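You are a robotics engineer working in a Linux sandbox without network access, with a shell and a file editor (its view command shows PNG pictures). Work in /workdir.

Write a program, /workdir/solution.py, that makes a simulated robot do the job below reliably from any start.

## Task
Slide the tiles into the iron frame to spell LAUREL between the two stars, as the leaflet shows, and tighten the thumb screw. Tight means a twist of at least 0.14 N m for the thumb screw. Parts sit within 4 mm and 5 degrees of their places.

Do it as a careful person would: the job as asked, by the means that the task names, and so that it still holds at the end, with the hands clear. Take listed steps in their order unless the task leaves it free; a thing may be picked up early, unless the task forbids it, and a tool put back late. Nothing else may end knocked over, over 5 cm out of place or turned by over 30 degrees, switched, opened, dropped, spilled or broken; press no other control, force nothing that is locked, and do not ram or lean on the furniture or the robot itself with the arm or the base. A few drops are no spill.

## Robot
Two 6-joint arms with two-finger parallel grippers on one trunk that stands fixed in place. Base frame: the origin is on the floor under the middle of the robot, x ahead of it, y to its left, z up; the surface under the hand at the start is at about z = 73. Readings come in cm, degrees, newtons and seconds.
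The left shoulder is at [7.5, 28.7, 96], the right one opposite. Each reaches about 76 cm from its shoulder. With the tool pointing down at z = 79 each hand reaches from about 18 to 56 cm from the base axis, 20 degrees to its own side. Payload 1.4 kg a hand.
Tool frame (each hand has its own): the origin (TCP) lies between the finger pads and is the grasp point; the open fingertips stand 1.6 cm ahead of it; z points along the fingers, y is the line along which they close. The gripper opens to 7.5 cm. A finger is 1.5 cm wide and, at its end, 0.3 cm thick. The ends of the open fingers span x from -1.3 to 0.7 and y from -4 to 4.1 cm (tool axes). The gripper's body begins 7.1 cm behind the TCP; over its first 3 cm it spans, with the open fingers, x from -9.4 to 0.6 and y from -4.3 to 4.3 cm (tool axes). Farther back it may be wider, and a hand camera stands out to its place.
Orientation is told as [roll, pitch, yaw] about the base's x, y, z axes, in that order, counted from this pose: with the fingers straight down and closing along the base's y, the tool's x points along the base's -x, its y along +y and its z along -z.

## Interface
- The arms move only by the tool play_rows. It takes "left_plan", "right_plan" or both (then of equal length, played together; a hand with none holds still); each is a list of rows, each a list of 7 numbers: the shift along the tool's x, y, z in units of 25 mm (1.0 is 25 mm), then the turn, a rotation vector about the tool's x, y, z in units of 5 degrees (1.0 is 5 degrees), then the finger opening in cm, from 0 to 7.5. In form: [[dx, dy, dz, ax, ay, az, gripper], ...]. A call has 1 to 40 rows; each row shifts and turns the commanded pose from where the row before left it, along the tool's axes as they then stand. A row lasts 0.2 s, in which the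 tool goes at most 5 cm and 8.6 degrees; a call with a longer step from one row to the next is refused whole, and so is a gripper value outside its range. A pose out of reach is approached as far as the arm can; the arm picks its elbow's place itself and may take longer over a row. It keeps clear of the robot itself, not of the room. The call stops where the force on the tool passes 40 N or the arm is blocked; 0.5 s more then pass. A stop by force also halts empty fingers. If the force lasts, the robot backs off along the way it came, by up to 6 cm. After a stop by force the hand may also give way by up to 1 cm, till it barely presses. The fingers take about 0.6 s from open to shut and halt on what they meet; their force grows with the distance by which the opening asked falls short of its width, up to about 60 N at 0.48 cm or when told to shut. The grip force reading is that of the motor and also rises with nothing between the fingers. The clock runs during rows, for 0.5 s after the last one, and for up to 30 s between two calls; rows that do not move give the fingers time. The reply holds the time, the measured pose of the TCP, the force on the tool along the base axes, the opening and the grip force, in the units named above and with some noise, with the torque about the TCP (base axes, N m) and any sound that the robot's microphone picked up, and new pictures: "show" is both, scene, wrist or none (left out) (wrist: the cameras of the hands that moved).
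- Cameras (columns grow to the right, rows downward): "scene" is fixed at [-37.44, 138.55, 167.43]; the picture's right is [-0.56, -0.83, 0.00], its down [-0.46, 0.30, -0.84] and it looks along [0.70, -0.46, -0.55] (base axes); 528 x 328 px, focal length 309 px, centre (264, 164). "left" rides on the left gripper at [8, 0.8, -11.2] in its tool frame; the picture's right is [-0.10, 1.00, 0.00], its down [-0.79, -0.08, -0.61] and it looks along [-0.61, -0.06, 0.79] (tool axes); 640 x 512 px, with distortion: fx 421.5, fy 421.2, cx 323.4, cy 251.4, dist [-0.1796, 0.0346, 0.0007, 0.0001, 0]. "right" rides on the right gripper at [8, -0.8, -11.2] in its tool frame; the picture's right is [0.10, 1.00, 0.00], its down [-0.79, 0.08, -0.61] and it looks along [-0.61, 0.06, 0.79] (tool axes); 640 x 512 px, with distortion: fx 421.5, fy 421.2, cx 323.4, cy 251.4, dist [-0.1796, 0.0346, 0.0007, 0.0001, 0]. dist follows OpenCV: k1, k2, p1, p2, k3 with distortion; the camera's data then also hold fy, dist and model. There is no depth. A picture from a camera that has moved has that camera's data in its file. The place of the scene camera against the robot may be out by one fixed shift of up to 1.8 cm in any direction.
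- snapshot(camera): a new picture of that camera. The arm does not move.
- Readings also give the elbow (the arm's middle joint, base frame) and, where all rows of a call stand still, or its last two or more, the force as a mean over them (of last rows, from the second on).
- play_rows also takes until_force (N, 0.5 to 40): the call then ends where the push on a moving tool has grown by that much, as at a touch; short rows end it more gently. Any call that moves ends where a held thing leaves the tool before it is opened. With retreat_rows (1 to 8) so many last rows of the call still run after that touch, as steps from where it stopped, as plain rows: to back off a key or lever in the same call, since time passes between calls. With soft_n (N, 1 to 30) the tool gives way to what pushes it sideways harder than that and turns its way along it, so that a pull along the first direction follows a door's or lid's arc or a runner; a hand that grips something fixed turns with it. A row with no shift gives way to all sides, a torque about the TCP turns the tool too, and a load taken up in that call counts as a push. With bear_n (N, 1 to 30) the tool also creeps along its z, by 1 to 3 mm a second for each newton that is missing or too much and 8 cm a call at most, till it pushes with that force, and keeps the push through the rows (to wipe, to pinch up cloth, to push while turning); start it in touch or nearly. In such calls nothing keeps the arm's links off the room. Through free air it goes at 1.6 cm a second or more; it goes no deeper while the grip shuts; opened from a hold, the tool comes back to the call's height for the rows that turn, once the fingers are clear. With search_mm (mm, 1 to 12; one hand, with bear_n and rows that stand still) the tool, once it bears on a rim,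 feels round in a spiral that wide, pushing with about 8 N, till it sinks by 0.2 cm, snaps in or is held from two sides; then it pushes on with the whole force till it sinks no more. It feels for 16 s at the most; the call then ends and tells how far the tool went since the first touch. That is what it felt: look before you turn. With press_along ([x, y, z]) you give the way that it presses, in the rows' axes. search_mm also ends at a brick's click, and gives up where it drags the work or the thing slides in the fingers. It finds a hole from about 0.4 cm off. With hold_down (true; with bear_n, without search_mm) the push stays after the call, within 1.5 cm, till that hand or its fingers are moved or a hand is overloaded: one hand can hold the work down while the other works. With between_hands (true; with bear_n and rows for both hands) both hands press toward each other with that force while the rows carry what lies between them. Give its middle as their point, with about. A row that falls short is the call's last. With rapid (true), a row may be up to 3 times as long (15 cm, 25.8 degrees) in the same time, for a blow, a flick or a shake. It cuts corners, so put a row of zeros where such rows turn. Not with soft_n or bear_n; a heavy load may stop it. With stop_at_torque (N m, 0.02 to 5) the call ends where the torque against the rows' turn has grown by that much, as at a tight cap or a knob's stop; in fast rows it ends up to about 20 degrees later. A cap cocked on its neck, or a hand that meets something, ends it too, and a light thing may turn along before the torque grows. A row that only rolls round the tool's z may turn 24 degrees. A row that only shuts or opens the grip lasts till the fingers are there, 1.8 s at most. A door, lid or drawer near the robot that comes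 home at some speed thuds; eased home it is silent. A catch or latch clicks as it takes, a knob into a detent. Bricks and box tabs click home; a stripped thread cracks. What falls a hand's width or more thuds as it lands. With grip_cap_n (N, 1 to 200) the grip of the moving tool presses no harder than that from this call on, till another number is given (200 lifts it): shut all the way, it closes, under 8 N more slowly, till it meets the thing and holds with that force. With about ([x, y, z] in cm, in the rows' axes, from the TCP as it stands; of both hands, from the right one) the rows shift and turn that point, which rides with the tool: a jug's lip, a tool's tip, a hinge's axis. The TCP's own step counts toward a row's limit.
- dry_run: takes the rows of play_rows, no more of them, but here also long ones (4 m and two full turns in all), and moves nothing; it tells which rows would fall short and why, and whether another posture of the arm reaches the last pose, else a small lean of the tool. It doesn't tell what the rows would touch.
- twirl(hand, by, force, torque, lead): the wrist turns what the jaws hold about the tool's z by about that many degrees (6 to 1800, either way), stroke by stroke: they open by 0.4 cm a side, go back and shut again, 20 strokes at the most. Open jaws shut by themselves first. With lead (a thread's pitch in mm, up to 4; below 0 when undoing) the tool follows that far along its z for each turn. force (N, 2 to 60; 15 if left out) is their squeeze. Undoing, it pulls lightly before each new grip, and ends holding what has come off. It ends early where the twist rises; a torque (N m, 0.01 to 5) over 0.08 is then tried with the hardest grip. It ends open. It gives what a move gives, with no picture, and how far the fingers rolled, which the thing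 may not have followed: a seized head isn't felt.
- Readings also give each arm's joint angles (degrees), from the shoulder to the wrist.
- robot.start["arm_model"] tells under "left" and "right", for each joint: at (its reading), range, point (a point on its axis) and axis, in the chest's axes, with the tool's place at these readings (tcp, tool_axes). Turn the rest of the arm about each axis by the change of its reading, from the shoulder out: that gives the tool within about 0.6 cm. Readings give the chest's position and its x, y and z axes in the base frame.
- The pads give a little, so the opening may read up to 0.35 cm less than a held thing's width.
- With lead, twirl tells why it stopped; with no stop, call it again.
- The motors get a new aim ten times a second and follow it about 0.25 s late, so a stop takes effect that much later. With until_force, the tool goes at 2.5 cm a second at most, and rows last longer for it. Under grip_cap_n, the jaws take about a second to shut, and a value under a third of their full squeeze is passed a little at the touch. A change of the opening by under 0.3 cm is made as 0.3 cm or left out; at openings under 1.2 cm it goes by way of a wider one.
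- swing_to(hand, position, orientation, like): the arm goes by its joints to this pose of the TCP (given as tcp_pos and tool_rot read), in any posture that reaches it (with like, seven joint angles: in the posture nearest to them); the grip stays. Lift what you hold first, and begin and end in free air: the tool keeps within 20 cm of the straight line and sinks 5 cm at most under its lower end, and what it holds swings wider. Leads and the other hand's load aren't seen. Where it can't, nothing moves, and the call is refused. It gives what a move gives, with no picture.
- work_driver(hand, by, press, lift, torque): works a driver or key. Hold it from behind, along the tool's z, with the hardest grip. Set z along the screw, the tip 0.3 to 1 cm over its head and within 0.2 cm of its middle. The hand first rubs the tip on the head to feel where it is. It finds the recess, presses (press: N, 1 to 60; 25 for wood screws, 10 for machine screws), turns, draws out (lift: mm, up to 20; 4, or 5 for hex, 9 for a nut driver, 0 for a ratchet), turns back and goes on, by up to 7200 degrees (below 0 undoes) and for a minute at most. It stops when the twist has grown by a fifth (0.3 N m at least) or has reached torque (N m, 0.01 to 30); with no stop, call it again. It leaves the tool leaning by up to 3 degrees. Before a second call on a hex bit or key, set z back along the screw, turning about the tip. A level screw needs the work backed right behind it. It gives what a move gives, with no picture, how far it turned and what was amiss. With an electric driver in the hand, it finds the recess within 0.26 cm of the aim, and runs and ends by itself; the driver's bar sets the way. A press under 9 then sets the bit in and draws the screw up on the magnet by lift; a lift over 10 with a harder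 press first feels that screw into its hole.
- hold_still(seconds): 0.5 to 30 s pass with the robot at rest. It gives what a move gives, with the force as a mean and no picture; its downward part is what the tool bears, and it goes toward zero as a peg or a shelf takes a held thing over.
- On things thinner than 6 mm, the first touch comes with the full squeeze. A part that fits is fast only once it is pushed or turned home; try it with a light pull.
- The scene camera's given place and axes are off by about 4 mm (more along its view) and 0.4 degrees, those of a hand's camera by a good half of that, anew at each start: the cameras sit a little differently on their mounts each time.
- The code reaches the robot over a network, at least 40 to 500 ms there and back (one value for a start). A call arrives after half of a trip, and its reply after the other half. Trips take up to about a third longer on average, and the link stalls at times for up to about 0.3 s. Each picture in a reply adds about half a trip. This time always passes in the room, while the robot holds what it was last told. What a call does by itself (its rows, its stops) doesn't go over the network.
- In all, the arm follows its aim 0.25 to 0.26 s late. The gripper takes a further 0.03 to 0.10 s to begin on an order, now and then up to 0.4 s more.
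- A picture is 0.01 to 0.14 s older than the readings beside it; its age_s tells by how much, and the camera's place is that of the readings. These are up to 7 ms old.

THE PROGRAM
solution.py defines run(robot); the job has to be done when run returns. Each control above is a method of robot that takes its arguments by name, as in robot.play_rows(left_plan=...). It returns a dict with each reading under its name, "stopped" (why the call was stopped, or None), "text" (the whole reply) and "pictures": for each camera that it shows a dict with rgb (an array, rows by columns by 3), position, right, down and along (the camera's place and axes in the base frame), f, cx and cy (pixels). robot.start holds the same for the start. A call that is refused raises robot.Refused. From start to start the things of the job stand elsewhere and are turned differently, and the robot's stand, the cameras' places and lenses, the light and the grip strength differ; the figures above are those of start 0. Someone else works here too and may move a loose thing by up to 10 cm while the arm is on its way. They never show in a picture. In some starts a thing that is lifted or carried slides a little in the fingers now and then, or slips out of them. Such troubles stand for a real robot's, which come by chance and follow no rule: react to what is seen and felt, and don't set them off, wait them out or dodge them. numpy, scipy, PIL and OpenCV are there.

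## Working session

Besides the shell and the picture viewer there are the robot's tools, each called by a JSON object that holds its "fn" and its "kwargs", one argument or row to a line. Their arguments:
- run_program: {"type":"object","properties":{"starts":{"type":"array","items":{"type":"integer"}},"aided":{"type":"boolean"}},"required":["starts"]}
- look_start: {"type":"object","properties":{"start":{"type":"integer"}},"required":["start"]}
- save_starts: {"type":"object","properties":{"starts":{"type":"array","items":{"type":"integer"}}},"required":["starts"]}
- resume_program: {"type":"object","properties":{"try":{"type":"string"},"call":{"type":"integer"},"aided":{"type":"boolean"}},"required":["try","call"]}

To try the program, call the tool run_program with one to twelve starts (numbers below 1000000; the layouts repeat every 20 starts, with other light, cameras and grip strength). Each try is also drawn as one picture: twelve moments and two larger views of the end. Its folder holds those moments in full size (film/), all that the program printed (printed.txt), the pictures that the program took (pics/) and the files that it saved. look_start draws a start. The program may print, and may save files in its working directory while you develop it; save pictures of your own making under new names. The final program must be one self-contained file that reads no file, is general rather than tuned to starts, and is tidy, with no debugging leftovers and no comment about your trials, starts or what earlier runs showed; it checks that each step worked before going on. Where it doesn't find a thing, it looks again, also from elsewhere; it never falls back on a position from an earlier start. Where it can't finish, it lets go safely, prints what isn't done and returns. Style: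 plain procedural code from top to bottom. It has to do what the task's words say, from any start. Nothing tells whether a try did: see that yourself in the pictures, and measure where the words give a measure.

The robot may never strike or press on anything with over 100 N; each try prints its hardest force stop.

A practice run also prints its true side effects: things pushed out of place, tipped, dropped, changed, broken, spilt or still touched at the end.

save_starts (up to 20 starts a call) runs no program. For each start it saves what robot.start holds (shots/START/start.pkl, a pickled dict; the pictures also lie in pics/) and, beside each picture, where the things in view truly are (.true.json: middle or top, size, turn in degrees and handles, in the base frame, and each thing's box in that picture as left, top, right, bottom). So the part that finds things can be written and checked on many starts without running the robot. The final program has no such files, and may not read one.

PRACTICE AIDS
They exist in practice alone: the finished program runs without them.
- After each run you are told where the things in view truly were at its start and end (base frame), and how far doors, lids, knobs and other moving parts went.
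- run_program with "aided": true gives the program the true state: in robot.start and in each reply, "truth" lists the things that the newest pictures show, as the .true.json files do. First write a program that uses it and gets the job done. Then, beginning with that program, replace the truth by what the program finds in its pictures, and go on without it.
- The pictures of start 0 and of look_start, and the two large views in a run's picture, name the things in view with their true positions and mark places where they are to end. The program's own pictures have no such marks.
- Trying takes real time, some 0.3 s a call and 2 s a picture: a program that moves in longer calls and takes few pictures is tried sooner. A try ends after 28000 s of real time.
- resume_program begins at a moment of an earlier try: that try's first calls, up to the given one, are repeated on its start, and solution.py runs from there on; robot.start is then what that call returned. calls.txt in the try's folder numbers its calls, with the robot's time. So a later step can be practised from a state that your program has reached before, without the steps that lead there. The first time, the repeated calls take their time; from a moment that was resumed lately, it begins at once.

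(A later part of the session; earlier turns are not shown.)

```bash
cd /workdir/dev && ls -la && wc -l p*.py && cat build.sh && cat p1_head.py p2_arm.py
```

```text
total 180
drwxr-xr-x 2 agent agent  4096 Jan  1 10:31 .
drwxr-xr-x 7 agent agent  4096 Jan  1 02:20 ..
-rwxr-xr-x 1 agent agent   201 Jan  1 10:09 anom.sh
-rw-r--r-- 1 agent agent   787 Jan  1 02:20 base.py
-rwxr-xr-x 1 agent agent   320 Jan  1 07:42 build.sh
-rw-r--r-- 1 agent agent   619 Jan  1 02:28 cam.py
-rw-r--r-- 1 agent agent   552 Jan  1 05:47 crops.py
-rw-r--r-- 1 agent agent  2157 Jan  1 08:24 env.py
-rw-r--r-- 1 agent agent   649 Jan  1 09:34 fits.py
-rw-r--r-- 1 agent agent  1290 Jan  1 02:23 kin.py
-rw-r--r-- 1 agent agent   636 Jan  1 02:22 mont.py
-rw-r--r-- 1 agent agent  3641 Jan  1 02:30 motion0.py
-rw-r--r-- 1 agent agent   476 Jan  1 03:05 moves.py
-rw-r--r-- 1 agent agent  5107 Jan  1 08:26 p1_head.py
-rw-r--r-- 1 agent agent  8300 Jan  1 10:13 p2_arm.py
-rw-r--r-- 1 agent agent 20923 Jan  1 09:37 p3_vision.py
-rw-r--r-- 1 agent agent 14358 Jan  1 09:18 p4_job.py
-rw-r--r-- 1 agent agent 10664 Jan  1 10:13 p5_screw.py
-rw-r--r-- 1 agent agent  1319 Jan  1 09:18 p6_run.py
-rw-r--r-- 1 agent agent   455 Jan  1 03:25 pics.py
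-rw-r--r-- 1 agent agent  1873 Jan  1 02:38 refine.py
-rw-r--r-- 1 agent agent  3319 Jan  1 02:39 refine2.py
-rw-r--r-- 1 agent agent   781 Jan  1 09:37 resume.py
-rwxr-xr-x 1 agent agent   243 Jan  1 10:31 site.sh
-rw-r--r-- 1 agent agent  6658 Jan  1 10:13 tail.py
-rw-r--r-- 1 agent agent  1932 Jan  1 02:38 test_v.py
-rw-r--r-- 1 agent agent  1319 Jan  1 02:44 test_v2.py
-rw-r--r-- 1 agent agent  9395 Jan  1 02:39 vision0.py
-rw-r--r-- 1 agent agent  1074 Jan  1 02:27 zoom.py
  116 p1_head.py
  185 p2_arm.py
  408 p3_vision.py
  338 p4_job.py
  241 p5_screw.py
   36 p6_run.py
    6 pics.py
 1330 total
#!/bin/bash
# build.sh [extra files]  -> solution.py
cd /workdir/dev
{ cat p1_head.py; echo; cat p2_arm.py; echo; echo; cat p3_vision.py p4_job.py p5_screw.py p6_run.py; for f in "$@"; do cat $f; done; } > ../solution.py
python -c "import ast,sys; ast.parse(open('/workdir/solution.py').read())" && wc -l ../solution.py
"""Slide the tiles of the house sign into the iron frame and tighten the thumb screw.

Lengths are in cm. A pose is (place, axes) in the base frame. The readings are some degrees off,
so each close move is steered by the hand camera, which sees fingers and work in one picture.

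Own axes of the things:
  hand   origin between the lowest corners of the fingertips, z up the fingers, x away from the camera
  tile   origin in the middle of its face, z out of the face, x toward the top of the letter
  frame  origin on its floor in the middle of the open end, z up, y along the channel
  screw  origin in the middle of its head, z away from its tip
"""
import cv2
import numpy as np
from scipy.spatial.transform import Rotation

SIGN = "*LAUREL*"
TABLE = 73.0
TILE_LENGTH, TILE_WIDTH, TILE_THICKNESS = 7.5, 3.5, 0.7
CHANNEL_LENGTH = 29.85
BAY_LENGTH = 5.4                        # the part of the channel that has no lips
HOLE = np.array([0.0, 1.11, 0.0])
SCREW_RIMS = (((1.15, 2.4), (1.335, 2.2), (1.335, 1.28)),  # head, collar and thread as (radius, height)
              ((0.55, 1.28), (0.55, 0.5)), ((0.28, 0.5), (0.28, 0.0)))
SCREW_LENGTH, SCREW_WIDTH = 1.75, 2.67  # from its tip to the middle of its head, and across the head
SCREW_TURNS = 7                         # more than it takes to bring it home
SCREW_REST = 51                         # its tilt when it lies on rim and tip
SCREW_POSES = [(tilt, yaw, bonus)       # the bonus favours those in which it needs nothing to lean on
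               for tilt, step, bonus in ((0, 360, 0.2), (25, 24, 0), (SCREW_REST, 15, 0.1), (70, 18, 0),
                                         (90, 15, 0.1), (120, 18, 0), (150, 30, 0), (180, 360, 0.1))
               for yaw in range(0, 360, step)]

GLYPH_NAMES = "*LAURE"
GLYPHS = """
............ .+++++...... .....++..... .++++...+++. .++++++..... .+++++++++..
............ .+###++..... ....+##+.... ++###+..+#+. .+######+... ++########+.
.....++..... ..###....... ....+##+.... .+##+....++. .+##+.+##+.. ..###....++.
.....++..... ..###....... ....+###.... .+##+....++. .+##+..##+.. ..###....++.
....+##+.... ..###....... ...+++##+... .+##+....++. .+##+..+#+.. ..###.......
....+##+.... ..###....... ...+++##+... .+##+....++. .+##+..+#+.. ..###...+...
..++#++#++.. ..###....... ...++.##+... .+##+....++. .+##+.+##+.. ..###+++#...
+####..####+ ..###....... ..++..+##... .+##+....++. .+###+##+... ..#######...
..++#++#++.. ..###....... ..+#+++##+.. .+##+....++. .+##+###.... ..###+.+#...
....+##+.... ..###....... ..+#+++##+.. .+##+....++. .+##++##+... ..###...+...
....+##+.... ..###.....++ ..++...+##.. .+##+....++. .+##+.+##... ..###.....+.
.....++..... ..###.....++ .++....+##+. ..##+...+#.. .+##+.+##+.. ..###.....++
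.....++..... .+###....+#+ .++....+##+. ..+##+++#+.. .+##+..+##.. ..###+...+#+
............ ++#########. +##+...+###+ ...+####+... +###++.+##+. ++#########+
............ .++++++++++. .++....++++. .....++..... .++++...+++. .++++++++++.
"""

AHEAD, LEFT, UP = np.eye(3)
JOINTS = [0, 1, 3, 4, 5, 6]             # the third of the seven readings is no joint
FLIP = np.diag([-1.0, 1.0, -1.0])       # hand axes in tool axes
FINGERTIP = np.array([0.55, 0.0, 1.6])  # hand origin in the tool frame
PIVOT = np.array([8.0, 0.0, -11.2])     # the point of the tool frame that the readings place best
STAND_FRONT, STAND_TOP = 19.4, 89.0     # a hand camera has to stay ahead of this x or above this z
WIDE = 7.5
CLEAR = TABLE + 7                       # empty fingers pass over everything at this height
CARRY = TABLE + 4.9                     # fingertip height at which a held tile passes over everything
TILE_SQUEEZE, SCREW_SQUEEZE = 30, 50
NOSE_DOWN = 6                           # degrees by which a tile's far end leads into the channel
PUSH_OPENING, SCREW_OPENING = TILE_WIDTH + 0.9, SCREW_WIDTH + 1.8
SCREW_LEAN = 36                         # with the fingers at this angle to the screw, the camera sees its tip
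TWIST = 0.24                            # N m on top of the wrist's friction, with a margin over the 0.14 asked
RED, BLUE, INK, BRASS = range(4)        # layers of a view


# ---------------------------------------------------------------- poses

def unit(v):
    return v / np.linalg.norm(v, axis=-1, keepdims=True)


def turn(vector):
    return cv2.Rodrigues(np.asarray(vector, float))[0]


def turn_of(R):
    return Rotation.from_matrix(R).as_rotvec()


def angles(roll=0.0, pitch=0.0, yaw=0.0):
    return Rotation.from_euler("xyz", [roll, pitch, yaw], degrees=True).as_matrix()


def angles_of(R):
    return Rotation.from_matrix(R).as_euler("xyz", degrees=True)


def tilt_of(R):
    return np.degrees(np.arccos(np.clip(R[2, 2], -1, 1)))


def at(x=0.0, y=0.0, z=0.0, roll=0.0, pitch=0.0, yaw=0.0):
    return np.array([x, y, z], float), angles(roll, pitch, yaw)


def chain(*poses):
    p, R = poses[0]
    for p1, R1 in poses[1:]:
        p, R = p + R @ p1, R @ R1
    return p, R


def undo(pose):
    return -pose[1].T @ pose[0], pose[1].T


def seen_from(origin, pose):
    return chain(undo(origin), pose)


def shifted(pose, by):
    return pose[0] + by, pose[1]


# ---------------------------------------------------------------- arms

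def new_arm(robot, hand):
    start, model = robot.start, robot.start["arm_model"][hand]
    limits = np.array(model["range"])[JOINTS]
    arm = dict(robot=robot, hand=hand, side=1 if hand == "left" else -1, model=model,
               low=limits[:, 0] + 0.5, high=limits[:, 1] - 0.5,
               chest=np.array(start["chest position"]),
               tool=Rotation.from_matrix(np.array(model["tool_axes"]).T).as_matrix(),
               lag=np.outer([-1, 1], [0.2, 0.9, 0.4, 0.3, 0.25, 0.25]),  # degrees, going down and up
               bend=np.eye(3), levelled=False, tint=np.ones(3), grip=WIDE)
    take_readings(arm, start)
    picture = start["pictures"][hand]
    axes = Rotation.from_matrix(np.array([picture[k] for k in ("right", "down", "along")]).T)
    arm["mount"] = seen_from(arm["pose"], (np.array(picture["position"]), axes.as_matrix()))
    reset_aim(arm)
    return arm


def forward(arm, q):
    """The TCP's pose and its Jacobian at the joint angles q."""
    model, R, origin = arm["model"], np.eye(3), arm["chest"]
    axes, points = [], []
    for angle, j in zip(q, JOINTS):
        axis, point = unit(np.array(model["axis"][j])), np.array(model["point"][j])
        axes.append(R @ axis)
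        points.append(R @ point + origin)
        step = turn(axis * np.radians(angle - model["at"][j]))
        origin, R = R @ (point - step @ point) + origin, R @ step
    p, axes = R @ model["tcp"] + origin, np.array(axes)
    return (p, R @ arm["tool"]), np.vstack([np.cross(axes, p - np.array(points)).T, 20 * axes.T])


def inverse(arm, tcp, q):
    """The joint angles nearest to q that give this TCP pose, and by how much they miss it."""
    for _ in range(40):
        (p, R), J = forward(arm, q)
        miss = np.r_[tcp[0] - p, 20 * turn_of(tcp[1] @ R.T)]
        if np.linalg.norm(miss) < 0.003:
            break
        step = np.degrees(np.linalg.solve(J.T @ J + 0.2 * np.eye(6), J.T @ miss))
        q = np.clip(q + step * min(1, 20 / np.abs(step).max()), arm["low"], arm["high"])
    return q, np.linalg.norm(miss)


def tcp_for(arm, pose):
    """The reading at which the hand truly has this pose."""
    true_axes = pose[1] @ FLIP
    axes = arm["bend"].T @ true_axes
    return pose[0] + true_axes @ (PIVOT - FINGERTIP) - axes @ PIVOT, axes


def in_reach(arm, *poses, elbow=30):
    """Whether the hand can take all these poses: clear of the stand, the elbow this much bent, no joint at its end."""
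    for pose in poses:
        camera = chain(pose, arm["mount"])[0]
        if pose[0][0] < STAND_FRONT + 4 or (camera[0] < STAND_FRONT and camera[2] < STAND_TOP):
            return False
        q, miss = inverse(arm, tcp_for(arm, pose), np.array([0.0, 45, 70, 45, 90, 0]))
        if miss > 0.05 or q[2] < elbow or min((q - arm["low"]).min(), (arm["high"] - q).min()) < 4:
            return False
    return True


def take_readings(arm, reply):
    hand = arm["hand"]
    p, R = arm["tcp"] = np.array(reply[hand + "_tcp_pos"]), angles(*reply[hand + "_tool_rot"]) @ FLIP
    true_axes = arm["bend"] @ R
    arm["pose"] = p + R @ PIVOT + true_axes @ (FINGERTIP - PIVOT), true_axes @ FLIP
    arm["q"] = inverse(arm, (p, R), np.array(reply[hand + "_joint angles"])[JOINTS])[0]
    arm["width"], arm["reply"] = reply[hand + "_width"], reply


def reset_aim(arm):
    """Make the commanded pose known again by commanding the one that the arm has."""
    hand, reply = arm["hand"], arm["reply"]
    arm["aim"] = arm["tcp"]
    try:
        take_readings(arm, arm["robot"].swing_to(hand=hand, position=reply[hand + "_tcp_pos"],
                                                 orientation=reply[hand + "_tool_rot"],
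                                                 like=reply[hand + "_joint angles"]))
        arm["adrift"] = False
    except arm["robot"].Refused:
        arm["adrift"] = True


def play(arm, rows, **options):
    """Play rows of any number. True if they ran to their end."""
    for first in range(0, len(rows), 40):
        plan = [[float(v) for v in row] for row in rows[first:first + 40]]
        take_readings(arm, arm["robot"].play_rows(**{arm["hand"] + "_plan": plan}, **options))
        stopped = arm["reply"]["stopped"]
        if stopped or "out of reach" in arm["reply"]["text"]:
            reset_aim(arm)
            return not stopped and first + 40 >= len(rows)
    if arm["adrift"]:
        reset_aim(arm)
    return True


def move(arm, *poses, pace=2.5, touching=False, **options):
    """Take the hand through the poses on straight lines, at up to pace cm a row.

    Friction keeps each joint behind its command, so the command leads it by that lag,
    which is learnt from the moves in free air. True if the move was not stopped.
    """
    q = reached = start = arm["q"]
    way, rows = np.zeros(6), []
    corners = [np.r_[p, angles_of(R)] for p, R in (arm["pose"], *poses)]
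    for a, b in zip(corners, corners[1:]):
        count = 1 + int(np.ceil(1.5 * max(np.linalg.norm((b - a)[:3]) / pace, np.linalg.norm((b - a)[3:]) / 6)))
        for share in (1 - np.cos(np.pi * np.arange(1, count + 1) / count)) / 2:
            q = inverse(arm, tcp_for(arm, at(*(a + share * (b - a)))), q)[0]
            moves = np.abs(q - reached) > 0.04
            way, reached = np.where(moves, np.sign(q - reached), way), np.where(moves, q, reached)
            led = np.clip(q + arm["lag"].mean(0) + way * np.diff(arm["lag"], axis=0)[0] / 2, arm["low"], arm["high"])
            rows += rows_to(arm, forward(arm, led)[0])
    aim, arm["way"] = arm["aim"], way
    done = play(arm, rows, **options)
    if arm["aim"] is aim and not touching:
        for j in np.flatnonzero(way * (arm["q"] - start) > 0.3):
            k = int(way[j] > 0)
            arm["lag"][k, j] += 0.25 * np.clip(led[j] - arm["q"][j] - arm["lag"][k, j], -0.6, 0.6)
    return done


def nudge(arm, by):
    """Shift the hand a little with its first three joints, each only the way it last went, so that friction takes nothing."""
    step = np.degrees(np.linalg.solve(forward(arm, arm["q"])[1][:3, :3], by))
    q = inverse(arm, arm["aim"], arm["q"])[0]
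    q[:3] += step * (step * arm["way"][:3] > 0)
    q[3:] = (arm["q"] + arm["lag"].mean(0))[3:]
    return play(arm, rows_to(arm, forward(arm, q)[0]))


def spin(arm, point, by, step=6, **options):
    """Turn the hand clockwise about the vertical through this point."""
    count, down = int(np.ceil(abs(by) / step)), FLIP @ arm["pose"][1].T @ -UP
    about = FINGERTIP + FLIP @ arm["pose"][1].T @ (point - arm["pose"][0])
    arm["aim"] = chain(arm["aim"], (about, turn(down * np.radians(by))), at(*-about))
    return play(arm, [[0, 0, 0, *(down * by / count / 5), arm["grip"]]] * count, about=about.tolist(), **options)


def rows_to(arm, tcp):
    """The rows, mostly one, that take the commanded pose to tcp."""
    shift, R = seen_from(arm["aim"], tcp)
    swing = turn_of(R)
    count = 1 + int(max(np.linalg.norm(shift) / 4.8, np.degrees(np.linalg.norm(swing)) / 8.4))
    arm["aim"] = tcp
    return [[*(turn(swing * k / count).T @ shift / count / 2.5), *(np.degrees(swing) / count / 5), arm["grip"]]
            for k in range(count)]


def set_grip(arm, opening, **options):
    arm["grip"] = opening
    play(arm, [[0] * 6 + [opening]] * 3, **options)


def travel(arm, goal, height, pace=3.0):
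    """Go up until the fingertips are at least this high, then across, then down to the goal."""
    way = [shifted(pose, UP * (height - pose[0][2])) for pose in (arm["pose"], goal) if pose[0][2] < height - 0.2]
    return move(arm, *way, goal, pace=pace)


def rise(arm, by):
    return move(arm, shifted(arm["pose"], by * UP), pace=1.0)


def let_go(arm):
    """Open the fingers a little and lift them clear."""
    set_grip(arm, min(WIDE, max(arm["width"] + 1, SCREW_OPENING)))
    rise(arm, 2.5)


def set_down(arm):
    """Lower whatever the hand holds until it rests, and let go."""
    if arm["grip"] == 0 and arm["width"] > 1:
        move(arm, shifted(arm["pose"], UP * (TABLE - arm["pose"][0][2])), pace=0.5, touching=True, until_force=8)
    let_go(arm)


def park(arm):
    home = at(24, 28 * arm["side"], TABLE + 17)
    if np.linalg.norm(arm["pose"][0] - home[0]) > 3:
        travel(arm, home, CLEAR, pace=4)
```

```bash
cd /workdir/dev && cat p5_screw.py p6_run.py
```

```text
# ---------------------------------------------------------------- the thumb screw

def bearing(arm, place):
    """The direction from the shoulder to this place, in degrees."""
    x, y, _ = place - arm["chest"] - arm["model"]["point"][0]
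    return np.degrees(np.arctan2(y, x))


def hand_on(place, yaw, lean, depth=0.4):
    """The hand's pose with a screw head at this place between its fingertips."""
    return chain(at(*place, pitch=-lean, yaw=yaw), at(-0.5, 0, -depth))


def screw_angles(screw):
    """By how many degrees a screw, given in the hand's axes, leans forward and sideways."""
    x, y, z = screw[1][:, 2]
    return np.degrees(np.arctan2(x, z)), np.degrees(np.arcsin(y))


def fit_to_set(held):
    lean, askew = screw_angles(held)
    return -13 < lean - SCREW_LEAN < 8 and abs(askew) < 10


def cheapest_pose(job, place, cost):
    """Of the hand's poses on a screw head at this place that are free and in reach, the one of least cost."""
    arm, body = job["right"], np.array([[x, y, z] for x, z in ((-9.1, 11.5), (10, 8.7)) for y in (-4.3, 4.3)])
    ahead = bearing(arm, place)
    poses = [(hand_on(place, ahead + aside, lean), aside) for aside in range(-120, 121, 6) for lean in range(-36, 49, 4)]
    for pose, _ in sorted(poses, key=lambda choice: cost(choice[0]) + 0.05 * abs(choice[1])):
        x, _, z = (pose[0] + body @ pose[1].T).T
        over_work = x > job["frame"][0][0] - 9
        if (z > TABLE + np.where(over_work, 4.2, 1.8)).all() and in_reach(arm, pose, backed_off(pose)):
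            return pose
    raise Stuck("the thumb screw lies out of reach")


def plan_screw_grasp(job, screw):
    """A grasp across the head: fit for setting the screw, or else for laying it down nearer to that."""
    def cost(pose):
        held = seen_from(pose, screw)
        lean, askew = screw_angles(held)
        regrasp = 20 + max(0, abs(lean - 6) - 90) + 0.1 * abs(tilt_of(pose[1]) - 15)
        tips = [seen_from(job["frame"], chain(pose, at(0.5, side * SCREW_OPENING / 2)))[0] for side in (-1, 1)]
        on_frame = any(abs(x) < 5 and -0.8 < y < CHANNEL_LENGTH + 1.3 and z < 0.6 for x, y, z in tips)
        return (abs(lean - SCREW_LEAN) if fit_to_set(held) else regrasp) + 3 * abs(askew) + 100 * on_frame
    return cheapest_pose(job, screw[0], cost)


def study_screw(job, arm):
    """The screw's pose from close pictures taken from several sides, or None."""
    place, screw, votes = job["screw"][0], None, np.zeros(len(SCREW_POSES))
    arm["grip"] = WIDE
    for aside in (50, -50, 0):
        above = np.r_[place[:2], max(place[2], TABLE + 2.5)]
        poses = [backed_off(hand_on(above, bearing(arm, place) + aside, lean), 4.5) for lean in (35, 20, 5)]
        pose = next((pose for pose in poses if in_reach(arm, pose)), None)
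        if pose:
            travel(arm, pose, CLEAR)
            screw = find_screw(look(arm), place, votes) or screw
            if screw is None:
                return None
            place = screw[0]
    return at(*place) if screw and tilt_of(screw[1]) < 12 else screw


def grip_screw(arm, screw, grasp):
    """Bring the open fingers by sight to this grasp on the screw and shut them. Gives the screw's pose, or None."""
    for _ in range(4):
        seen = fit_screw(look(arm), screw, 24, 2.0)
        if seen:
            screw, grasp = (seen[0], screw[1]), shifted(grasp, seen[0] - screw[0])
        if np.abs(arm["pose"][0] - grasp[0]).max() < 0.25:
            break
        move(arm, grasp, pace=1.0, touching=True)
    set_grip(arm, 0, grip_cap_n=SCREW_SQUEEZE)
    return screw if abs(arm["width"] - SCREW_WIDTH) < 0.6 else None


def pick_screw(job, arm, screw):
    """Take the screw by its head and lift it. Gives its pose in the hand, or None."""
    grasp = plan_screw_grasp(job, screw)
    arm["grip"] = SCREW_OPENING
    travel(arm, backed_off(grasp, 3), CLEAR)
    screw = grip_screw(arm, screw, grasp)
    if screw is None:
        return None
    held = seen_from(arm["pose"], screw)
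    held = at(*held[0] * [1, 0, 1], pitch=screw_angles(held)[0])
    rise(arm, max(2.0, CARRY + 0.7 - arm["pose"][0][2]))
    screw = fit_screw(look(arm), chain(arm["pose"], held), 16, 8.0, held=True)
    return seen_from(arm["pose"], screw) if screw else held


def lay_screw_down(job, arm, held):
    """Lay the held screw on the free table, as nearly as may be on rim and tip with its top facing away."""
    x, y = job["frame"][0][0] - 13.5, -22
    facing = angles(yaw=bearing(arm, np.array([x, y, TABLE])))[:, 0]

    def cost(pose):
        R = pose[1] @ held[1]
        return abs(tilt_of(R) - SCREW_REST) + 10 * (1 - unit(R[:, 2] * [1, 1, 0] + 1e-9) @ facing)

    R = cheapest_pose(job, np.array([x, y, TABLE + 1.3]), cost)[1] @ held[1]
    job["screw"] = np.array([x, y, TABLE - (np.vstack(screw_parts()) @ R[2]).min()]), R
    goal = chain(job["screw"], undo(held))
    if travel(arm, shifted(goal, 1.2 * UP), CARRY, pace=2.0):
        move(arm, shifted(goal, -0.3 * UP), pace=0.5, touching=True)


def hole_of(arm, site):
    """The hole's pose, with x away from the shoulder."""
    place = chain(site["star"], site["hole"])[0]
    return at(*place, yaw=bearing(arm, place))


def over_hole(arm, site, place):
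    """The hand's pose with the screw upright and its tip at this place from the hole."""
    return chain(hole_of(arm, site), at(*place), at(z=SCREW_LENGTH), undo(site["held"]))


def measure_site(arm, site):
    """Bring the poses of held screw, last star and hole up to date. Gives the tip's place from the hole, or None."""
    view = look(arm)
    screw = fit_screw(view, chain(arm["pose"], site["held"]), 16, 8.0, held=True)
    if screw is None:
        return None
    site["held"], tip = seen_from(arm["pose"], screw), chain(screw, at(z=-SCREW_LENGTH))
    for part in screw_parts():
        hide(view, screw, part, 1)
    star, share, count = fit(view, site["star"], star_shape, 30, 1.0)
    if share < 0.7 or count < 55:
        return None
    site["star"] = at(*star[0], yaw=angles_of(star[1])[2])
    if seen_from(hole_of(arm, site), tip)[0][1] < -0.5:
        hole = find_hole(view, chain(site["star"], site["hole"]))
        site["hole"] = seen_from(site["star"], hole) if hole else site["hole"]
    return seen_from(hole_of(arm, site), tip)[0]


def sink_tip(arm, site):
    """Steer the tip over the middle of the hole and lower it. True once it has sunk in without tilting."""
    lean, lowerings = screw_angles(site["held"])[0], 0
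    for _ in range(14):
        tip = measure_site(arm, site)
        if tip is None or abs(screw_angles(site["held"])[0] - lean) > 3.5:
            return False
        if tip[2] < -0.06 and np.hypot(*tip[:2]) < 0.5:
            return True
        miss = [-0.05, 0.04, 0.35] - tip
        if lowerings > 4 or (miss[:2].min() < -0.18 and not lowerings):
            return False
        if lowerings or (miss[:2].max() < 0.08 and miss[2] > -0.15):
            lowerings += 1
            nudge(arm, -0.25 * UP)
        else:
            nudge(arm, hole_of(arm, site)[1] @ miss * 0.75)
    return False


def start_screw(job, arm, held):
    """Set the held screw into its hole and turn it until the thread has taken. True if that went well."""
    last = home_of(len(SIGN) - 1)
    site = dict(held=held, star=chain(job["frame"], at(0, last, TILE_THICKNESS)),
                hole=at(*HOLE - [0, last, TILE_THICKNESS]))
    aloft, hover = (-1.1, -1.4, 1.9), (-0.5, -0.7, 1.1)
    if not travel(arm, over_hole(arm, site, aloft), CARRY, pace=2.0):
        return False
    for _ in range(6):
        if measure_site(arm, site) is None or not fit_to_set(site["held"]):
            return False
        move(arm, over_hole(arm, site, aloft), over_hole(arm, site, hover), pace=0.6)
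        if sink_tip(arm, site):
            down = (FLIP @ arm["pose"][1].T @ -UP).tolist()
            spin(arm, chain(arm["pose"], site["held"])[0], 90, step=4, bear_n=4, press_along=down)
            reset_aim(arm)
            job["screw"] = at(*chain(arm["pose"], site["held"])[0])
            return abs(arm["width"] - SCREW_WIDTH) < 0.3
        if not move(arm, shifted(arm["pose"], 1.2 * UP), over_hole(arm, site, aloft), pace=0.6, touching=True):
            return False
    return False


def twist_reading(arm):
    return arm["reply"][arm["hand"] + "_torque"][2]


def tighten_screw(job, arm, screw):
    """Turn the screw that stands in its hole, stroke by stroke, until it is tight. True if it got so."""
    ahead = bearing(arm, screw[0])
    yaws = [ahead + aside for aside in range(90, -91, -10) if in_reach(arm, hand_on(screw[0], ahead + aside, 10))]
    if len(yaws) < 3:
        raise Stuck("the screw hole is out of reach")
    friction = []
    arm["grip"] = SCREW_OPENING
    travel(arm, backed_off(hand_on(screw[0], yaws[0], 10), 2.5), CARRY + 1, pace=2.0)
    for _ in range(round(SCREW_TURNS * 360 / (yaws[0] - yaws[-1]))):
        screw = grip_screw(arm, screw, hand_on(screw[0], yaws[0], 10, 0.1))
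        if screw is None:
            return False
        if spin(arm, screw[0], yaws[0] - yaws[-1], stop_at_torque=0.15):
            friction.append(twist_reading(arm))
        else:
            twists = []
            while len(twists) < 12 and angles_of(arm["pose"][1])[2] > yaws[-1]:
                spin(arm, screw[0], 3, step=1)
                twists.append(twist_reading(arm) - np.clip(np.median(friction or [0.05]), 0, 0.1))
                if sum(twists[-3:]) / 3 > TWIST:
                    return True
        set_grip(arm, SCREW_OPENING)
        spin(arm, screw[0], angles_of(arm["pose"][1])[2] - yaws[0], step=8)
    return False


def fasten_screw(job):
    """One go at the thumb screw, from wherever it is. True once it is tight."""
    search(job, "the thumb screw", lambda: job["screw"], near=job["right"]["pose"])
    arm = take_arm(job, "right")
    screw = study_screw(job, arm)
    job["screw"] = None
    if screw is None:
        return False
    if tilt_of(screw[1]) < 15 and apart(screw, chain(job["frame"], at(*HOLE))) < 1.2 and not job["spins_free"]:
        job["screw"] = screw
    else:
        held = pick_screw(job, arm, screw)
        ready = held and fit_to_set(held)
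        if not (ready and start_screw(job, arm, held)):
            still_held = held and arm["width"] > 1
            if still_held:
                lay_screw_down(job, arm, held)
            let_go(arm)
            if ready and still_held:
                push_home(job, len(SIGN) - 1, home_of(len(SIGN) - 1), in_sight=False)
            return False
        let_go(arm)
    job["spins_free"] = not tighten_screw(job, arm, job["screw"])
    let_go(arm)
    return not job["spins_free"]


# ---------------------------------------------------------------- the job

def prepare(job):
    for hand in ("left", "right"):
        park(job[hand])
        calibrate_camera(job[hand])
    search(job, "the frame", lambda: job["frame"] and job["left"]["levelled"] and job["right"]["levelled"])


def withdraw(arm):
    try:
        if arm["grip"] == 0:
            set_down(arm)
        park(arm)
    except arm["robot"].Refused as refusal:
        print(f"The {arm['hand']} hand cannot withdraw: {refusal}")


def run(robot):
    job = dict(left=new_arm(robot, "left"), right=new_arm(robot, "right"),
               tiles=[], frame=None, screw=None, placed=0, spins_free=False)
    try:
        prepare(job)
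        for letter in SIGN:
            if not any(insert_tile(job, letter) for _ in range(8)):
                raise Stuck(f"the {letter} tile does not go in")
            job["placed"] += 1
        if not any(fasten_screw(job) for _ in range(12)):
            raise Stuck("the thumb screw does not go in")
        print("Done: the tiles are in the frame and the thumb screw is tight.")
    except (Stuck, robot.Refused) as trouble:
        print(f"Not done: {trouble}. {job['placed']} of {len(SIGN)} tiles are in, and the thumb screw is not tight.")
    withdraw(job["right"])
    withdraw(job["left"])
```

```bash
cd /workdir/dev && cat p3_vision.py
```

```text
# ---------------------------------------------------------------- pictures

def look(arm):
    reply = arm["robot"].snapshot(camera=arm["hand"])
    if arm["hand"] + "_tcp_pos" in reply:
        take_readings(arm, reply)
    return make_view(arm, reply["pictures"][arm["hand"]])


def make_view(arm, picture):
    """A hand camera's picture as colour layers, with its lens, its pose and what the gripper hides."""
    r, g, b = cv2.split(cv2.GaussianBlur(np.float32(picture["rgb"] / arm["tint"]), (0, 0), 0.7))
    warm = np.maximum(r, g)
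    view = dict(layers=[r, b, 250 * (b - warm) / (b + warm + 20), g - 1.45 * b], green=g,
                focal=np.array([picture["f"], picture["fy"]]), centre=np.array([picture["cx"], picture["cy"]]),
                dist=np.array(picture["dist"], float), pose=chain(arm["pose"], arm["mount"]),
                hidden=np.zeros(r.shape, np.uint8))
    finger = np.array([[x, y, z] for x, z, thick in ((-0.1, 0, 0.33), (1.0, 0, 0.33), (-0.1, 6.9, 2.5), (7.0, 6.9, 2.5))
                       for y in (0, thick)]) + LEFT * arm["width"] / 2
    for side in (-1, 1):
        hide(view, arm["pose"], finger * [1, side, 1], 3)
    hide(view, arm["pose"], [[x, y, z] for x in (0, 10) for y in (-6, -3, 0, 3, 6) for z in (8.7, 10.5)], 3)
    return view


def project(view, points):
    X = (np.asarray(points, float).reshape(-1, 3) - view["pose"][0]) @ view["pose"][1]
    x, y = np.clip(X[:, :2] / np.maximum(X[:, 2:], 1e-3), -3, 3).T
    k1, k2, p1, p2, k3 = view["dist"]
    r2 = x * x + y * y
    gain = 1 + r2 * (k1 + r2 * (k2 + r2 * k3))
    bent = np.stack([x * gain + 2 * p1 * x * y + p2 * (r2 + 2 * x * x),
                     y * gain + 2 * p2 * x * y + p1 * (r2 + 2 * y * y)], 1)
    return bent * view["focal"] + view["centre"]


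def sample(image, pixels, outside=0):
    flat = pixels.reshape(-1, 2).astype(np.float32)
    grid = np.resize(flat, (len(flat) // 1000 + 1, 1000, 2))
    values = cv2.remap(image, grid, None, cv2.INTER_LINEAR, borderValue=outside)
    return values.ravel()[:len(flat)].reshape(pixels.shape[:-1])


def visible(view, pixels):
    return sample(view["hidden"], pixels, 255) == 0


def hide(view, pose, corners, margin):
    """Mark the pixels that a convex thing with these corners covers."""
    hull = cv2.convexHull(np.round(project(view, pose[0] + np.array(corners) @ pose[1].T)).astype(np.int32))
    cv2.fillConvexPoly(view["hidden"], hull, 255)
    cv2.polylines(view["hidden"], [hull], True, 255, 2 * margin)


def flat_view(view, layer, pose, xs, ys):
    """A layer as it lies on the xy plane of the pose, and where it can be seen."""
    p, R = pose
    pixels = project(view, p + xs[:, None, None] * R[:, 0] + ys[:, None] * R[:, 1]).reshape(len(xs), len(ys), 2)
    return sample(view["layers"][layer], pixels), visible(view, pixels)


def calibrate_camera(arm):
    """Correct the camera's colours by the grey gripper, and its place on the hand by the open fingertips."""
    view, (p, R) = look(arm), arm["pose"]
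    gripper = cv2.erode(view["hidden"], np.ones((25, 25))) > 0
    grey = np.array([image[gripper].mean() for image in (view["layers"][RED], view["green"], view["layers"][BLUE])])
    arm["tint"] = arm["tint"] * grey / grey.mean()
    tips = [p + R @ [-0.05, side * (arm["width"] / 2 + 0.15), 0.05] for side in (-1, 1)]
    seen = []
    for u, v in np.round(project(view, tips)).astype(int):
        patch = cv2.resize(view["green"][v - 25:v + 26, u - 25:u + 26], None, fx=4, fy=4)
        dark = patch < (np.percentile(patch, 5) + np.median(patch[:40])) / 2
        _, labels, stats, _ = cv2.connectedComponentsWithStats(dark.astype(np.uint8))
        if len(stats) < 2:
            return False
        rows, columns = np.nonzero(labels == 1 + np.argmax(stats[1:, cv2.CC_STAT_AREA]))
        end = np.array([columns[rows < rows.min() + 12].mean() + 0.5, rows.min()])
        seen.append(end / 4 - 0.5 + [u - 25, v - 25])
    offset = np.zeros(3)
    for _ in range(3):
        miss = (seen - project(view, tips - offset)).ravel()
        J = np.array([(project(view, tips - offset - 0.01 * e) - project(view, tips - offset)).ravel()
                      for e in np.eye(3)]).T / 0.01
        offset = offset + np.linalg.lstsq(J, miss, rcond=None)[0]
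    if np.abs(miss).max() > 2 or np.linalg.norm(offset) > 0.9:
        return False
    arm["mount"] = shifted(arm["mount"], R.T @ offset)
    return True


# ---------------------------------------------------------------- fitting shapes to pictures
# A shape is a function from the camera's place, in the thing's axes, to points on its edges.
# Each row holds the point, the edge's direction, the direction to its brighter side and the layer.

def edge(a, b, bright, layer, step=0.2):
    a, b = np.array(a, float), np.array(b, float)
    points = np.linspace(a, b, max(2, round(np.linalg.norm(b - a) / step)))
    return np.c_[points, np.tile(np.r_[unit(b - a), bright, layer], (len(points), 1))]


def tile_shape(eye):
    """The long sides and the borders of the blue and yellow stripes."""
    edges = []
    for s in (-1, 1):
        for x, bright, layer in ((2.814, -s, BLUE), (3.097, s, BLUE), (3.23, -s, RED),
                                 (3.76 if s * eye[0] > 3.75 else 3.71, -s, INK)):
            edges.append(edge((s * x, -1.45, 0), (s * x, 1.45, 0), bright * AHEAD, layer, 0.3))
        edges.append(edge((-2.5, s * 1.742, 0), (2.5, s * 1.742, 0), -s * LEFT, BLUE))
    return np.vstack(edges)


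def star_shape(eye):
    """A tile with the four points of its star."""
    flanks = np.array([[(0.55, 0.393, 0), (1.35, 0.135, 0)], [(0.376, 0.55, 0), (0.12, 1.25, 0)]])
    quarters = [(x, y, 0) for x in (-1, 1) for y in (-1, 1)]
    return np.vstack([tile_shape(eye), *(edge(a * out, b * out, out, RED, 0.1) for a, b in flanks for out in quarters)])


def frame_shape(eye):
    """The frame's outline against the board, seen from the robot's side."""
    half, foot, wall, lip, length = 4.245, -0.655, 0.43, 0.98, 30.4
    edges = [edge((-half, a, foot), (-half, b, foot), -AHEAD, RED)
             for a, b in ((0.2, 1.1), (3.7, 5.0), (8.5, 12.0), (18.5, 22.0), (25.8, 26.9))]
    edges.append(edge((half, 0.2, wall), (half, BAY_LENGTH - 0.7, wall), AHEAD, RED))
    edges.append(edge((half, BAY_LENGTH, wall + 0.15), (half, BAY_LENGTH, lip - 0.1), -LEFT, RED))
    edges.append(edge((half, BAY_LENGTH + 0.2, lip), (half, length - 0.3, lip), AHEAD, RED, 0.4))
    z = 0 if eye[1] > 0 else -0.2
    edges.append(edge((-3, 0, z), (3, 0, z), -LEFT, RED))
    if eye[1] < length:
        edges.append(edge((-3.8, length, lip), (3.8, length, lip), LEFT, RED))
    scroll = np.array([[4.354, 5.25, -0.18], [4.964, 8.26, -0.18], [6.566, 11.27, -0.18], [7.03, 13.6, -0.18]])
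    for half_scroll in (scroll, scroll * [1, -1, 1] + 30.96 * LEFT):
        for rod in (half_scroll * [-1, 1, 1], half_scroll[1:]):
            for a, b in zip(rod, rod[1:]):
                across = unit(np.cross(b - a, a - eye))
                for out in (across, -across):
                    edges.append(edge(a + 0.15 * (b - a) + 0.19 * out, b - 0.15 * (b - a) + 0.19 * out, out, RED, 0.3))
    edges = np.vstack(edges)
    x, z = edges[:, 0], edges[:, 2]
    return edges[(x <= half) | (z + (eye[2] - z) * (x - half) / np.maximum(x - eye[0], 0.1) > lip + 0.2)]


def screw_parts():
    """Points on the rims of head, collar and thread."""
    return [np.array([[r * np.cos(a), r * np.sin(a), z - SCREW_LENGTH] for r, z in rims
                      for a in np.linspace(0, 2 * np.pi, round(50 * r), endpoint=False)]) for rims in SCREW_RIMS]


def across(sight):
    """Two axes at right angles to the line of sight, as columns."""
    return np.linalg.svd(sight[None])[2][1:].T


def flatten(points, eye, plane):
    """Where the eye sees the points on the plane through the origin that faces it."""
    return np.float32(points @ plane / (1 - points @ eye / (eye @ eye))[..., None])


def screw_shape(eye):
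    """The outline of the brass screw."""
    plane = across(eye)
    hulls = [part[cv2.convexHull(flatten(part, eye, plane), returnPoints=False)[:, 0]] for part in screw_parts()]
    edges = []
    for hull in hulls:
        others = [flatten(other, eye, plane) for other in hulls if other is not hull]
        for a, b in zip(hull, np.roll(hull, 1, 0)):
            for point in np.linspace(a, b, 2 * max(1, round(np.linalg.norm(b - a) / 0.12)) + 1)[1::2]:
                if all(cv2.pointPolygonTest(other, flatten(point, eye, plane), True) < -0.08 for other in others):
                    edges.append(np.r_[point, unit(b - a), hull.mean(0) - point, BRASS])
    return np.array(edges)


def edge_strength(view, edges, pixels, along, normal):
    """How well each of the trial pixels (edge point, trial, 2) looks like its edge."""
    strength = np.zeros(pixels.shape[:2])
    for layer, image in enumerate(view["layers"]):
        k = edges[:, 9] == layer
        if k.any():
            for t in (-1.5, 0, 1.5):
                centre = pixels[k] + t * along[k, None]
                strength[k] += sample(image, centre + normal[k, None]) - sample(image, centre - normal[k, None])
    return strength / 3 * visible(view, pixels)


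def fit(view, guess, shape, search=10, slack=5.0):
    """The pose near the guess at which the shape's edges lie on those of the picture.

    search is how many pixels, and slack about how many degrees, the guess may be off.
    Gives the pose, the share of the edge points in sight that agree, and their number.
    """
    p, R = guess
    stiffness = np.repeat([1 / 2.0, 1 / np.radians(slack)], 3) ** 2
    for stage, span in enumerate((8, 6, 4, 3, 3)):
        edges = shape(R.T @ (view["pose"][0] - p))
        points = p + edges[:, :3] @ R.T
        pixels = project(view, points)
        along = unit(project(view, points + 0.02 * edges[:, 3:6] @ R.T) - pixels + 1e-9)
        normal = along[:, ::-1] * [1, -1]
        bright = project(view, points + 0.02 * edges[:, 6:9] @ R.T) - pixels
        normal *= np.sign((normal * bright).sum(1))[:, None]
        if stage == 0:
            steps = np.arange(-search, search + 1, 2.0)
            shifts = np.stack(np.meshgrid(steps, steps), -1).reshape(-1, 2)
            score = np.clip(edge_strength(view, edges, pixels[:, None] + shifts, along, normal), 0, 25).sum(0)
            pixels = pixels + shifts[np.argmax(cv2.GaussianBlur(score.reshape(len(steps), -1), (0, 0), 1))]
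        seen = visible(view, pixels)
        if seen.sum() < 15:
            return guess, 0.0, 0
        edges, pixels, along, normal = edges[seen], pixels[seen], along[seen], normal[seen]

        offsets = np.arange(-span - 1, span + 1.1, 0.5)
        profile = edge_strength(view, edges, pixels[:, None] + offsets[:, None] * normal[:, None], along, normal)
        k = 1 + np.argmax((profile * np.exp(-0.5 * (offsets / span / 1.5) ** 2))[:, 1:-1], 1)
        before, peak, after = (profile[np.arange(len(k)), k + i] for i in (-1, 0, 1))
        found = (peak > 6) & (peak >= before) & (peak >= after)
        fine = 0.25 * found * (before - after) / np.minimum(before - 2 * peak + after, -1e-6)
        targets = pixels + (offsets[k] + fine)[:, None] * normal

        for scale in (span, span / 2, span / 4):
            points = p + edges[:, :3] @ R.T
            pixels = project(view, points)
            miss = ((targets - pixels) * normal).sum(1)
            nudges = [*np.eye(3), *(np.cross(e, points - p) for e in np.eye(3))]
            J = np.stack([((project(view, points + 1e-4 * n) - pixels) * normal).sum(1) for n in nudges], 1) / 1e-4
            weight = found / (1 + (miss / scale) ** 2) ** 2
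            back = np.r_[guess[0] - p, turn_of(guess[1] @ R.T)]
            step = np.linalg.solve(J.T @ (weight[:, None] * J) + np.diag(stiffness),
                                   J.T @ (weight * miss) + stiffness * back)
            p, R = p + step[:3], turn(step[3:]) @ R
    good = found & (np.abs(miss) < 1.2)
    return (p, R), good.mean(), good.sum()


# ---------------------------------------------------------------- finding the things

def glyph(letter):
    k = GLYPH_NAMES.index(letter)
    cells = np.array([[".+#".index(c) / 2 for c in row.split()[k]] for row in GLYPHS.split("\n")[1:-1]], np.float32)
    return cv2.GaussianBlur(cv2.resize(cells, (60, 75)), (0, 0), 1.5)


def ink_on(view, pose, half_width=1.5):
    """The dark strokes round the origin of the pose, upright and in the scale of the glyphs."""
    red, seen = flat_view(view, RED, pose, np.linspace(2.22, -2.22, 75),
                          np.linspace(half_width + 0.175, -half_width - 0.175, round(half_width * 40) + 8))
    white = cv2.morphologyEx(red, cv2.MORPH_CLOSE, np.ones((21, 25)))
    ink = np.clip(((white - red) / (white + 10) - 0.1) / 0.3, 0, 1) * seen
    return cv2.GaussianBlur(ink, (0, 0), 2)[:, 4:-4], seen[:, 4:-4]


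def likeness(a, b, seen):
    if seen.mean() < 0.6:
        return 0.0
    a, b = a[seen] - a[seen].mean(), b[seen] - b[seen].mean()
    return a @ b / np.sqrt((a @ a + 1) * (b @ b + 1))


def read_tile(view, guess, search, slack=10.0):
    """The tile near the guess as (letter, pose), or None."""
    pose, share, count = fit(view, guess, tile_shape, search, slack)
    if share < 0.7 or count < 70:
        return None
    ink, seen = ink_on(view, pose)
    scores = [(likeness(ink, glyph(letter)[::way, ::way], seen), letter, way)
              for letter in GLYPH_NAMES for way in ((1,) if letter == "*" else (1, -1))]
    (best, letter, way), (second, _, _) = sorted(scores, reverse=True)[:2]
    if best < 0.7 or best - second < 0.06:
        return None
    return letter, pose if way > 0 else chain(pose, at(yaw=180))


def table_map(view, layer, height, cell):
    """A layer as seen from above at this height, and the function from its cells to places."""
    corner = np.array([15.0, view["pose"][0][1] - 40])
    image, seen = flat_view(view, layer, at(*corner, height), np.arange(0, 58, cell), np.arange(0, 80, cell))
    return image, seen, lambda cells: corner + cell * np.asarray(cells)


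def find_tiles(view):
    """All tiles in sight, found by their pairs of blue stripes."""
    height, eye = TABLE + 3, view["pose"][0]
    ink, seen, place = table_map(view, INK, height, 0.1)
    _, labels, stats, _ = cv2.connectedComponentsWithStats(((ink > 30) & seen).astype(np.uint8))
    stripes, tiles = [], []
    for k in np.flatnonzero((stats[:, cv2.CC_STAT_AREA] > 40) & (stats[:, cv2.CC_STAT_AREA] < 450)):
        points = place(np.argwhere(labels == k))
        spread, axes = np.linalg.eigh(np.cov(points.T))
        width, length = np.sqrt(12 * np.abs(spread))
        if width < 1.2 and 2.2 < length < 4.8:
            stripes.append((points.mean(0), axes[:, 1], length))
    for i, (a, axis_a, length_a) in enumerate(stripes):
        for b, axis_b, length_b in stripes[:i]:
            apart, way = np.linalg.norm(b - a), unit(b - a if b[0] > a[0] else a - b)
            if (5.2 < apart < 9 and 1.5 < 2 * apart / (length_a + length_b) < 2.6
                    and max(abs(way @ axis_a), abs(way @ axis_b)) < 0.35):
                middle = eye + (np.r_[(a + b) / 2, height] - eye) * 6.97 / apart
                tile = read_tile(view, at(*middle, yaw=np.degrees(np.arctan2(way[1], way[0]))), 4)
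                if tile:
                    tiles.append(tile)
    return tiles


def fit_frame(view, guess, search):
    """The frame near the guess, laid level about the place of its channel nearest to the camera, or None."""
    pose, share, count = fit(view, guess, frame_shape, search, 2.0)
    if share < 0.6 or count < 55 or tilt_of(pose[1]) > 5:
        return None
    near = at(y=np.clip(seen_from(pose, view["pose"])[0][1], 0, CHANNEL_LENGTH))
    return chain(at(*chain(pose, near)[0], yaw=angles_of(pose[1])[2]), undo(near))


def find_frame(view):
    """The frame, found by the dark rectangle of its open end, or None."""
    height, cell = TABLE + 2.4, 0.25
    red, seen, place = table_map(view, RED, height, cell)
    dark = (seen * np.where(red < 0.42 * np.percentile(red[seen], 85), 1, -1)).astype(np.float32)
    x, y = np.mgrid[-40:41, -40:41] * cell
    best = []
    for yaw in range(-30, 31, 3):
        u, v, _ = np.tensordot(angles(yaw=-yaw)[:, :2], [x, y + 4], 1)
        inside, around = (abs(u) < 4.2) & (v > 0) & (v < 12), (abs(u) < 6.2) & (v > -2.5) & (v < 6)
        pattern = (inside / inside.sum() - (around & ~inside) / (around & ~inside).sum()).astype(np.float32)
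        score = cv2.filter2D(dark, -1, pattern, borderType=cv2.BORDER_CONSTANT)
        best.append((score.max(), yaw, np.unravel_index(score.argmax(), score.shape)))
    score, yaw, cells = max(best)
    return fit_frame(view, at(*(place(cells) - [0, 4]), height - 0.2, yaw=yaw), 14) if score > 1.2 else None


def fit_screw(view, guess, search, slack, held=False):
    """The screw near the guess, or None. Between shut fingers its rim shows against them."""
    if held:
        view = dict(view, hidden=np.zeros_like(view["hidden"]))
    (p, R), share, _ = fit(view, guess, screw_shape, search, slack)
    span = np.linspace(-0.5, 0.5, 6)
    brass = brass_on(view, (p, across(p - view["pose"][0])), span)
    if share < 0.45 or brass.mean() < 0.2:
        return None
    return p, turn(np.cross(guess[1][:, 2], R[:, 2])) @ guess[1]


def brass_on(view, pose, span):
    """A square of the pose's xy plane with 1 for brass, -1 for anything else and 0 where it is hidden."""
    (brass, seen), (red, _) = (flat_view(view, layer, pose, span, span) for layer in (BRASS, RED))
    return np.float32(seen * np.clip((brass / (red + 20) - 0.1) / 0.05, -1, 1))


def spot_screw(view):
    """Roughly where the screw's head is, found as a brass disc, or None."""
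    height, cell = TABLE + 3, 0.15
    brass, seen, place = table_map(view, BRASS, height, cell)
    brass = 250 * brass / (table_map(view, RED, height, cell)[0] + 20)
    radius = np.hypot(*np.mgrid[-20:21, -20:21]) * cell
    disc, ring = radius < 1.2, (radius > 2.1) & (radius < 3)
    score = cv2.filter2D(brass, -1, disc / disc.sum()) - cv2.filter2D(np.maximum(brass, -20), -1, ring / ring.sum())
    score *= cv2.erode(seen.astype(np.uint8), disc.astype(np.uint8))
    return np.r_[place(np.unravel_index(score.argmax(), score.shape)), height] if score.max() > 20 else None


def find_screw(view, near, votes=0.0):
    """The screw near this place, however it lies, or None.

    Each of SCREW_POSES gets as its votes the area of brass that its outline covers.
    An array of votes collects them over pictures from several sides.
    """
    cell, eye = 0.1, view["pose"][0] - near
    plane, parts = across(eye), screw_parts()
    brass = brass_on(view, (near, plane), cell * np.arange(-50, 51))
    matches = []
    for tilt, yaw, bonus in SCREW_POSES:
        R, tries = angles(pitch=tilt, yaw=yaw), []
        for size in 1.04 ** np.arange(-6, 7):
            cover = np.zeros((57, 57), np.uint8)
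            for part in parts:
                corners = 28 + size * flatten(part @ R.T, eye / size, plane)[:, ::-1] / cell
                cv2.fillConvexPoly(cover, cv2.convexHull(np.int32(16 * corners)), 255, cv2.LINE_AA, 4)
            _, area, _, (j, i) = cv2.minMaxLoc(cv2.matchTemplate(brass, np.float32(cover / 255), cv2.TM_CCORR))
            tries.append((area * cell ** 2, view["pose"][0] + (plane @ [i - 22, j - 22] * cell - eye) / size))
        area, place = max(tries, key=lambda match: match[0])
        matches.append((area + bonus, (place, R)))
    votes += np.array([area for area, _ in matches])
    screw = fit_screw(view, matches[np.argmax(votes)][1], 4, 6.0)
    return screw if screw and TABLE - 1.5 < screw[0][2] < TABLE + 6.5 else None


def find_hole(view, floor):
    """The pose of the screw hole, found as a dark disc near the origin of this pose of the floor, or None."""
    cell = 0.03
    span = cell * np.arange(-32, 33)
    red, seen = flat_view(view, RED, floor, span, span)
    if seen.mean() < 0.5:
        return None
    dark = seen * np.clip(1 - red / np.percentile(red[seen], 45), 0, 0.5)
    radius = cell * np.hypot(*np.mgrid[-18:19, -18:19])
    disc, ring = radius < 0.3, (radius > 0.34) & (radius < 0.54)
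    score = cv2.filter2D(dark, -1, disc / disc.sum() - ring / ring.sum())[16:-16, 16:-16]
    i, j = np.unravel_index(score.argmax(), score.shape)
    return chain(floor, at(span[i + 16], span[j + 16])) if score.max() > 0.18 else None


def tile_in_channel(view, frame, letter, low, high):
    """Where between low and high along the channel this letter stands upright, or None."""
    half = (high - low) / 2 + 1.5
    ink, seen = ink_on(view, chain(frame, at(0, (low + high) / 2, TILE_THICKNESS)), half)
    pattern = glyph(letter)
    scores = [likeness(ink[:, k:k + 60], pattern, seen[:, k:k + 60]) for k in range(ink.shape[1] - 59)]
    return high - 0.05 * np.argmax(scores) if max(scores) > 0.7 else None
```

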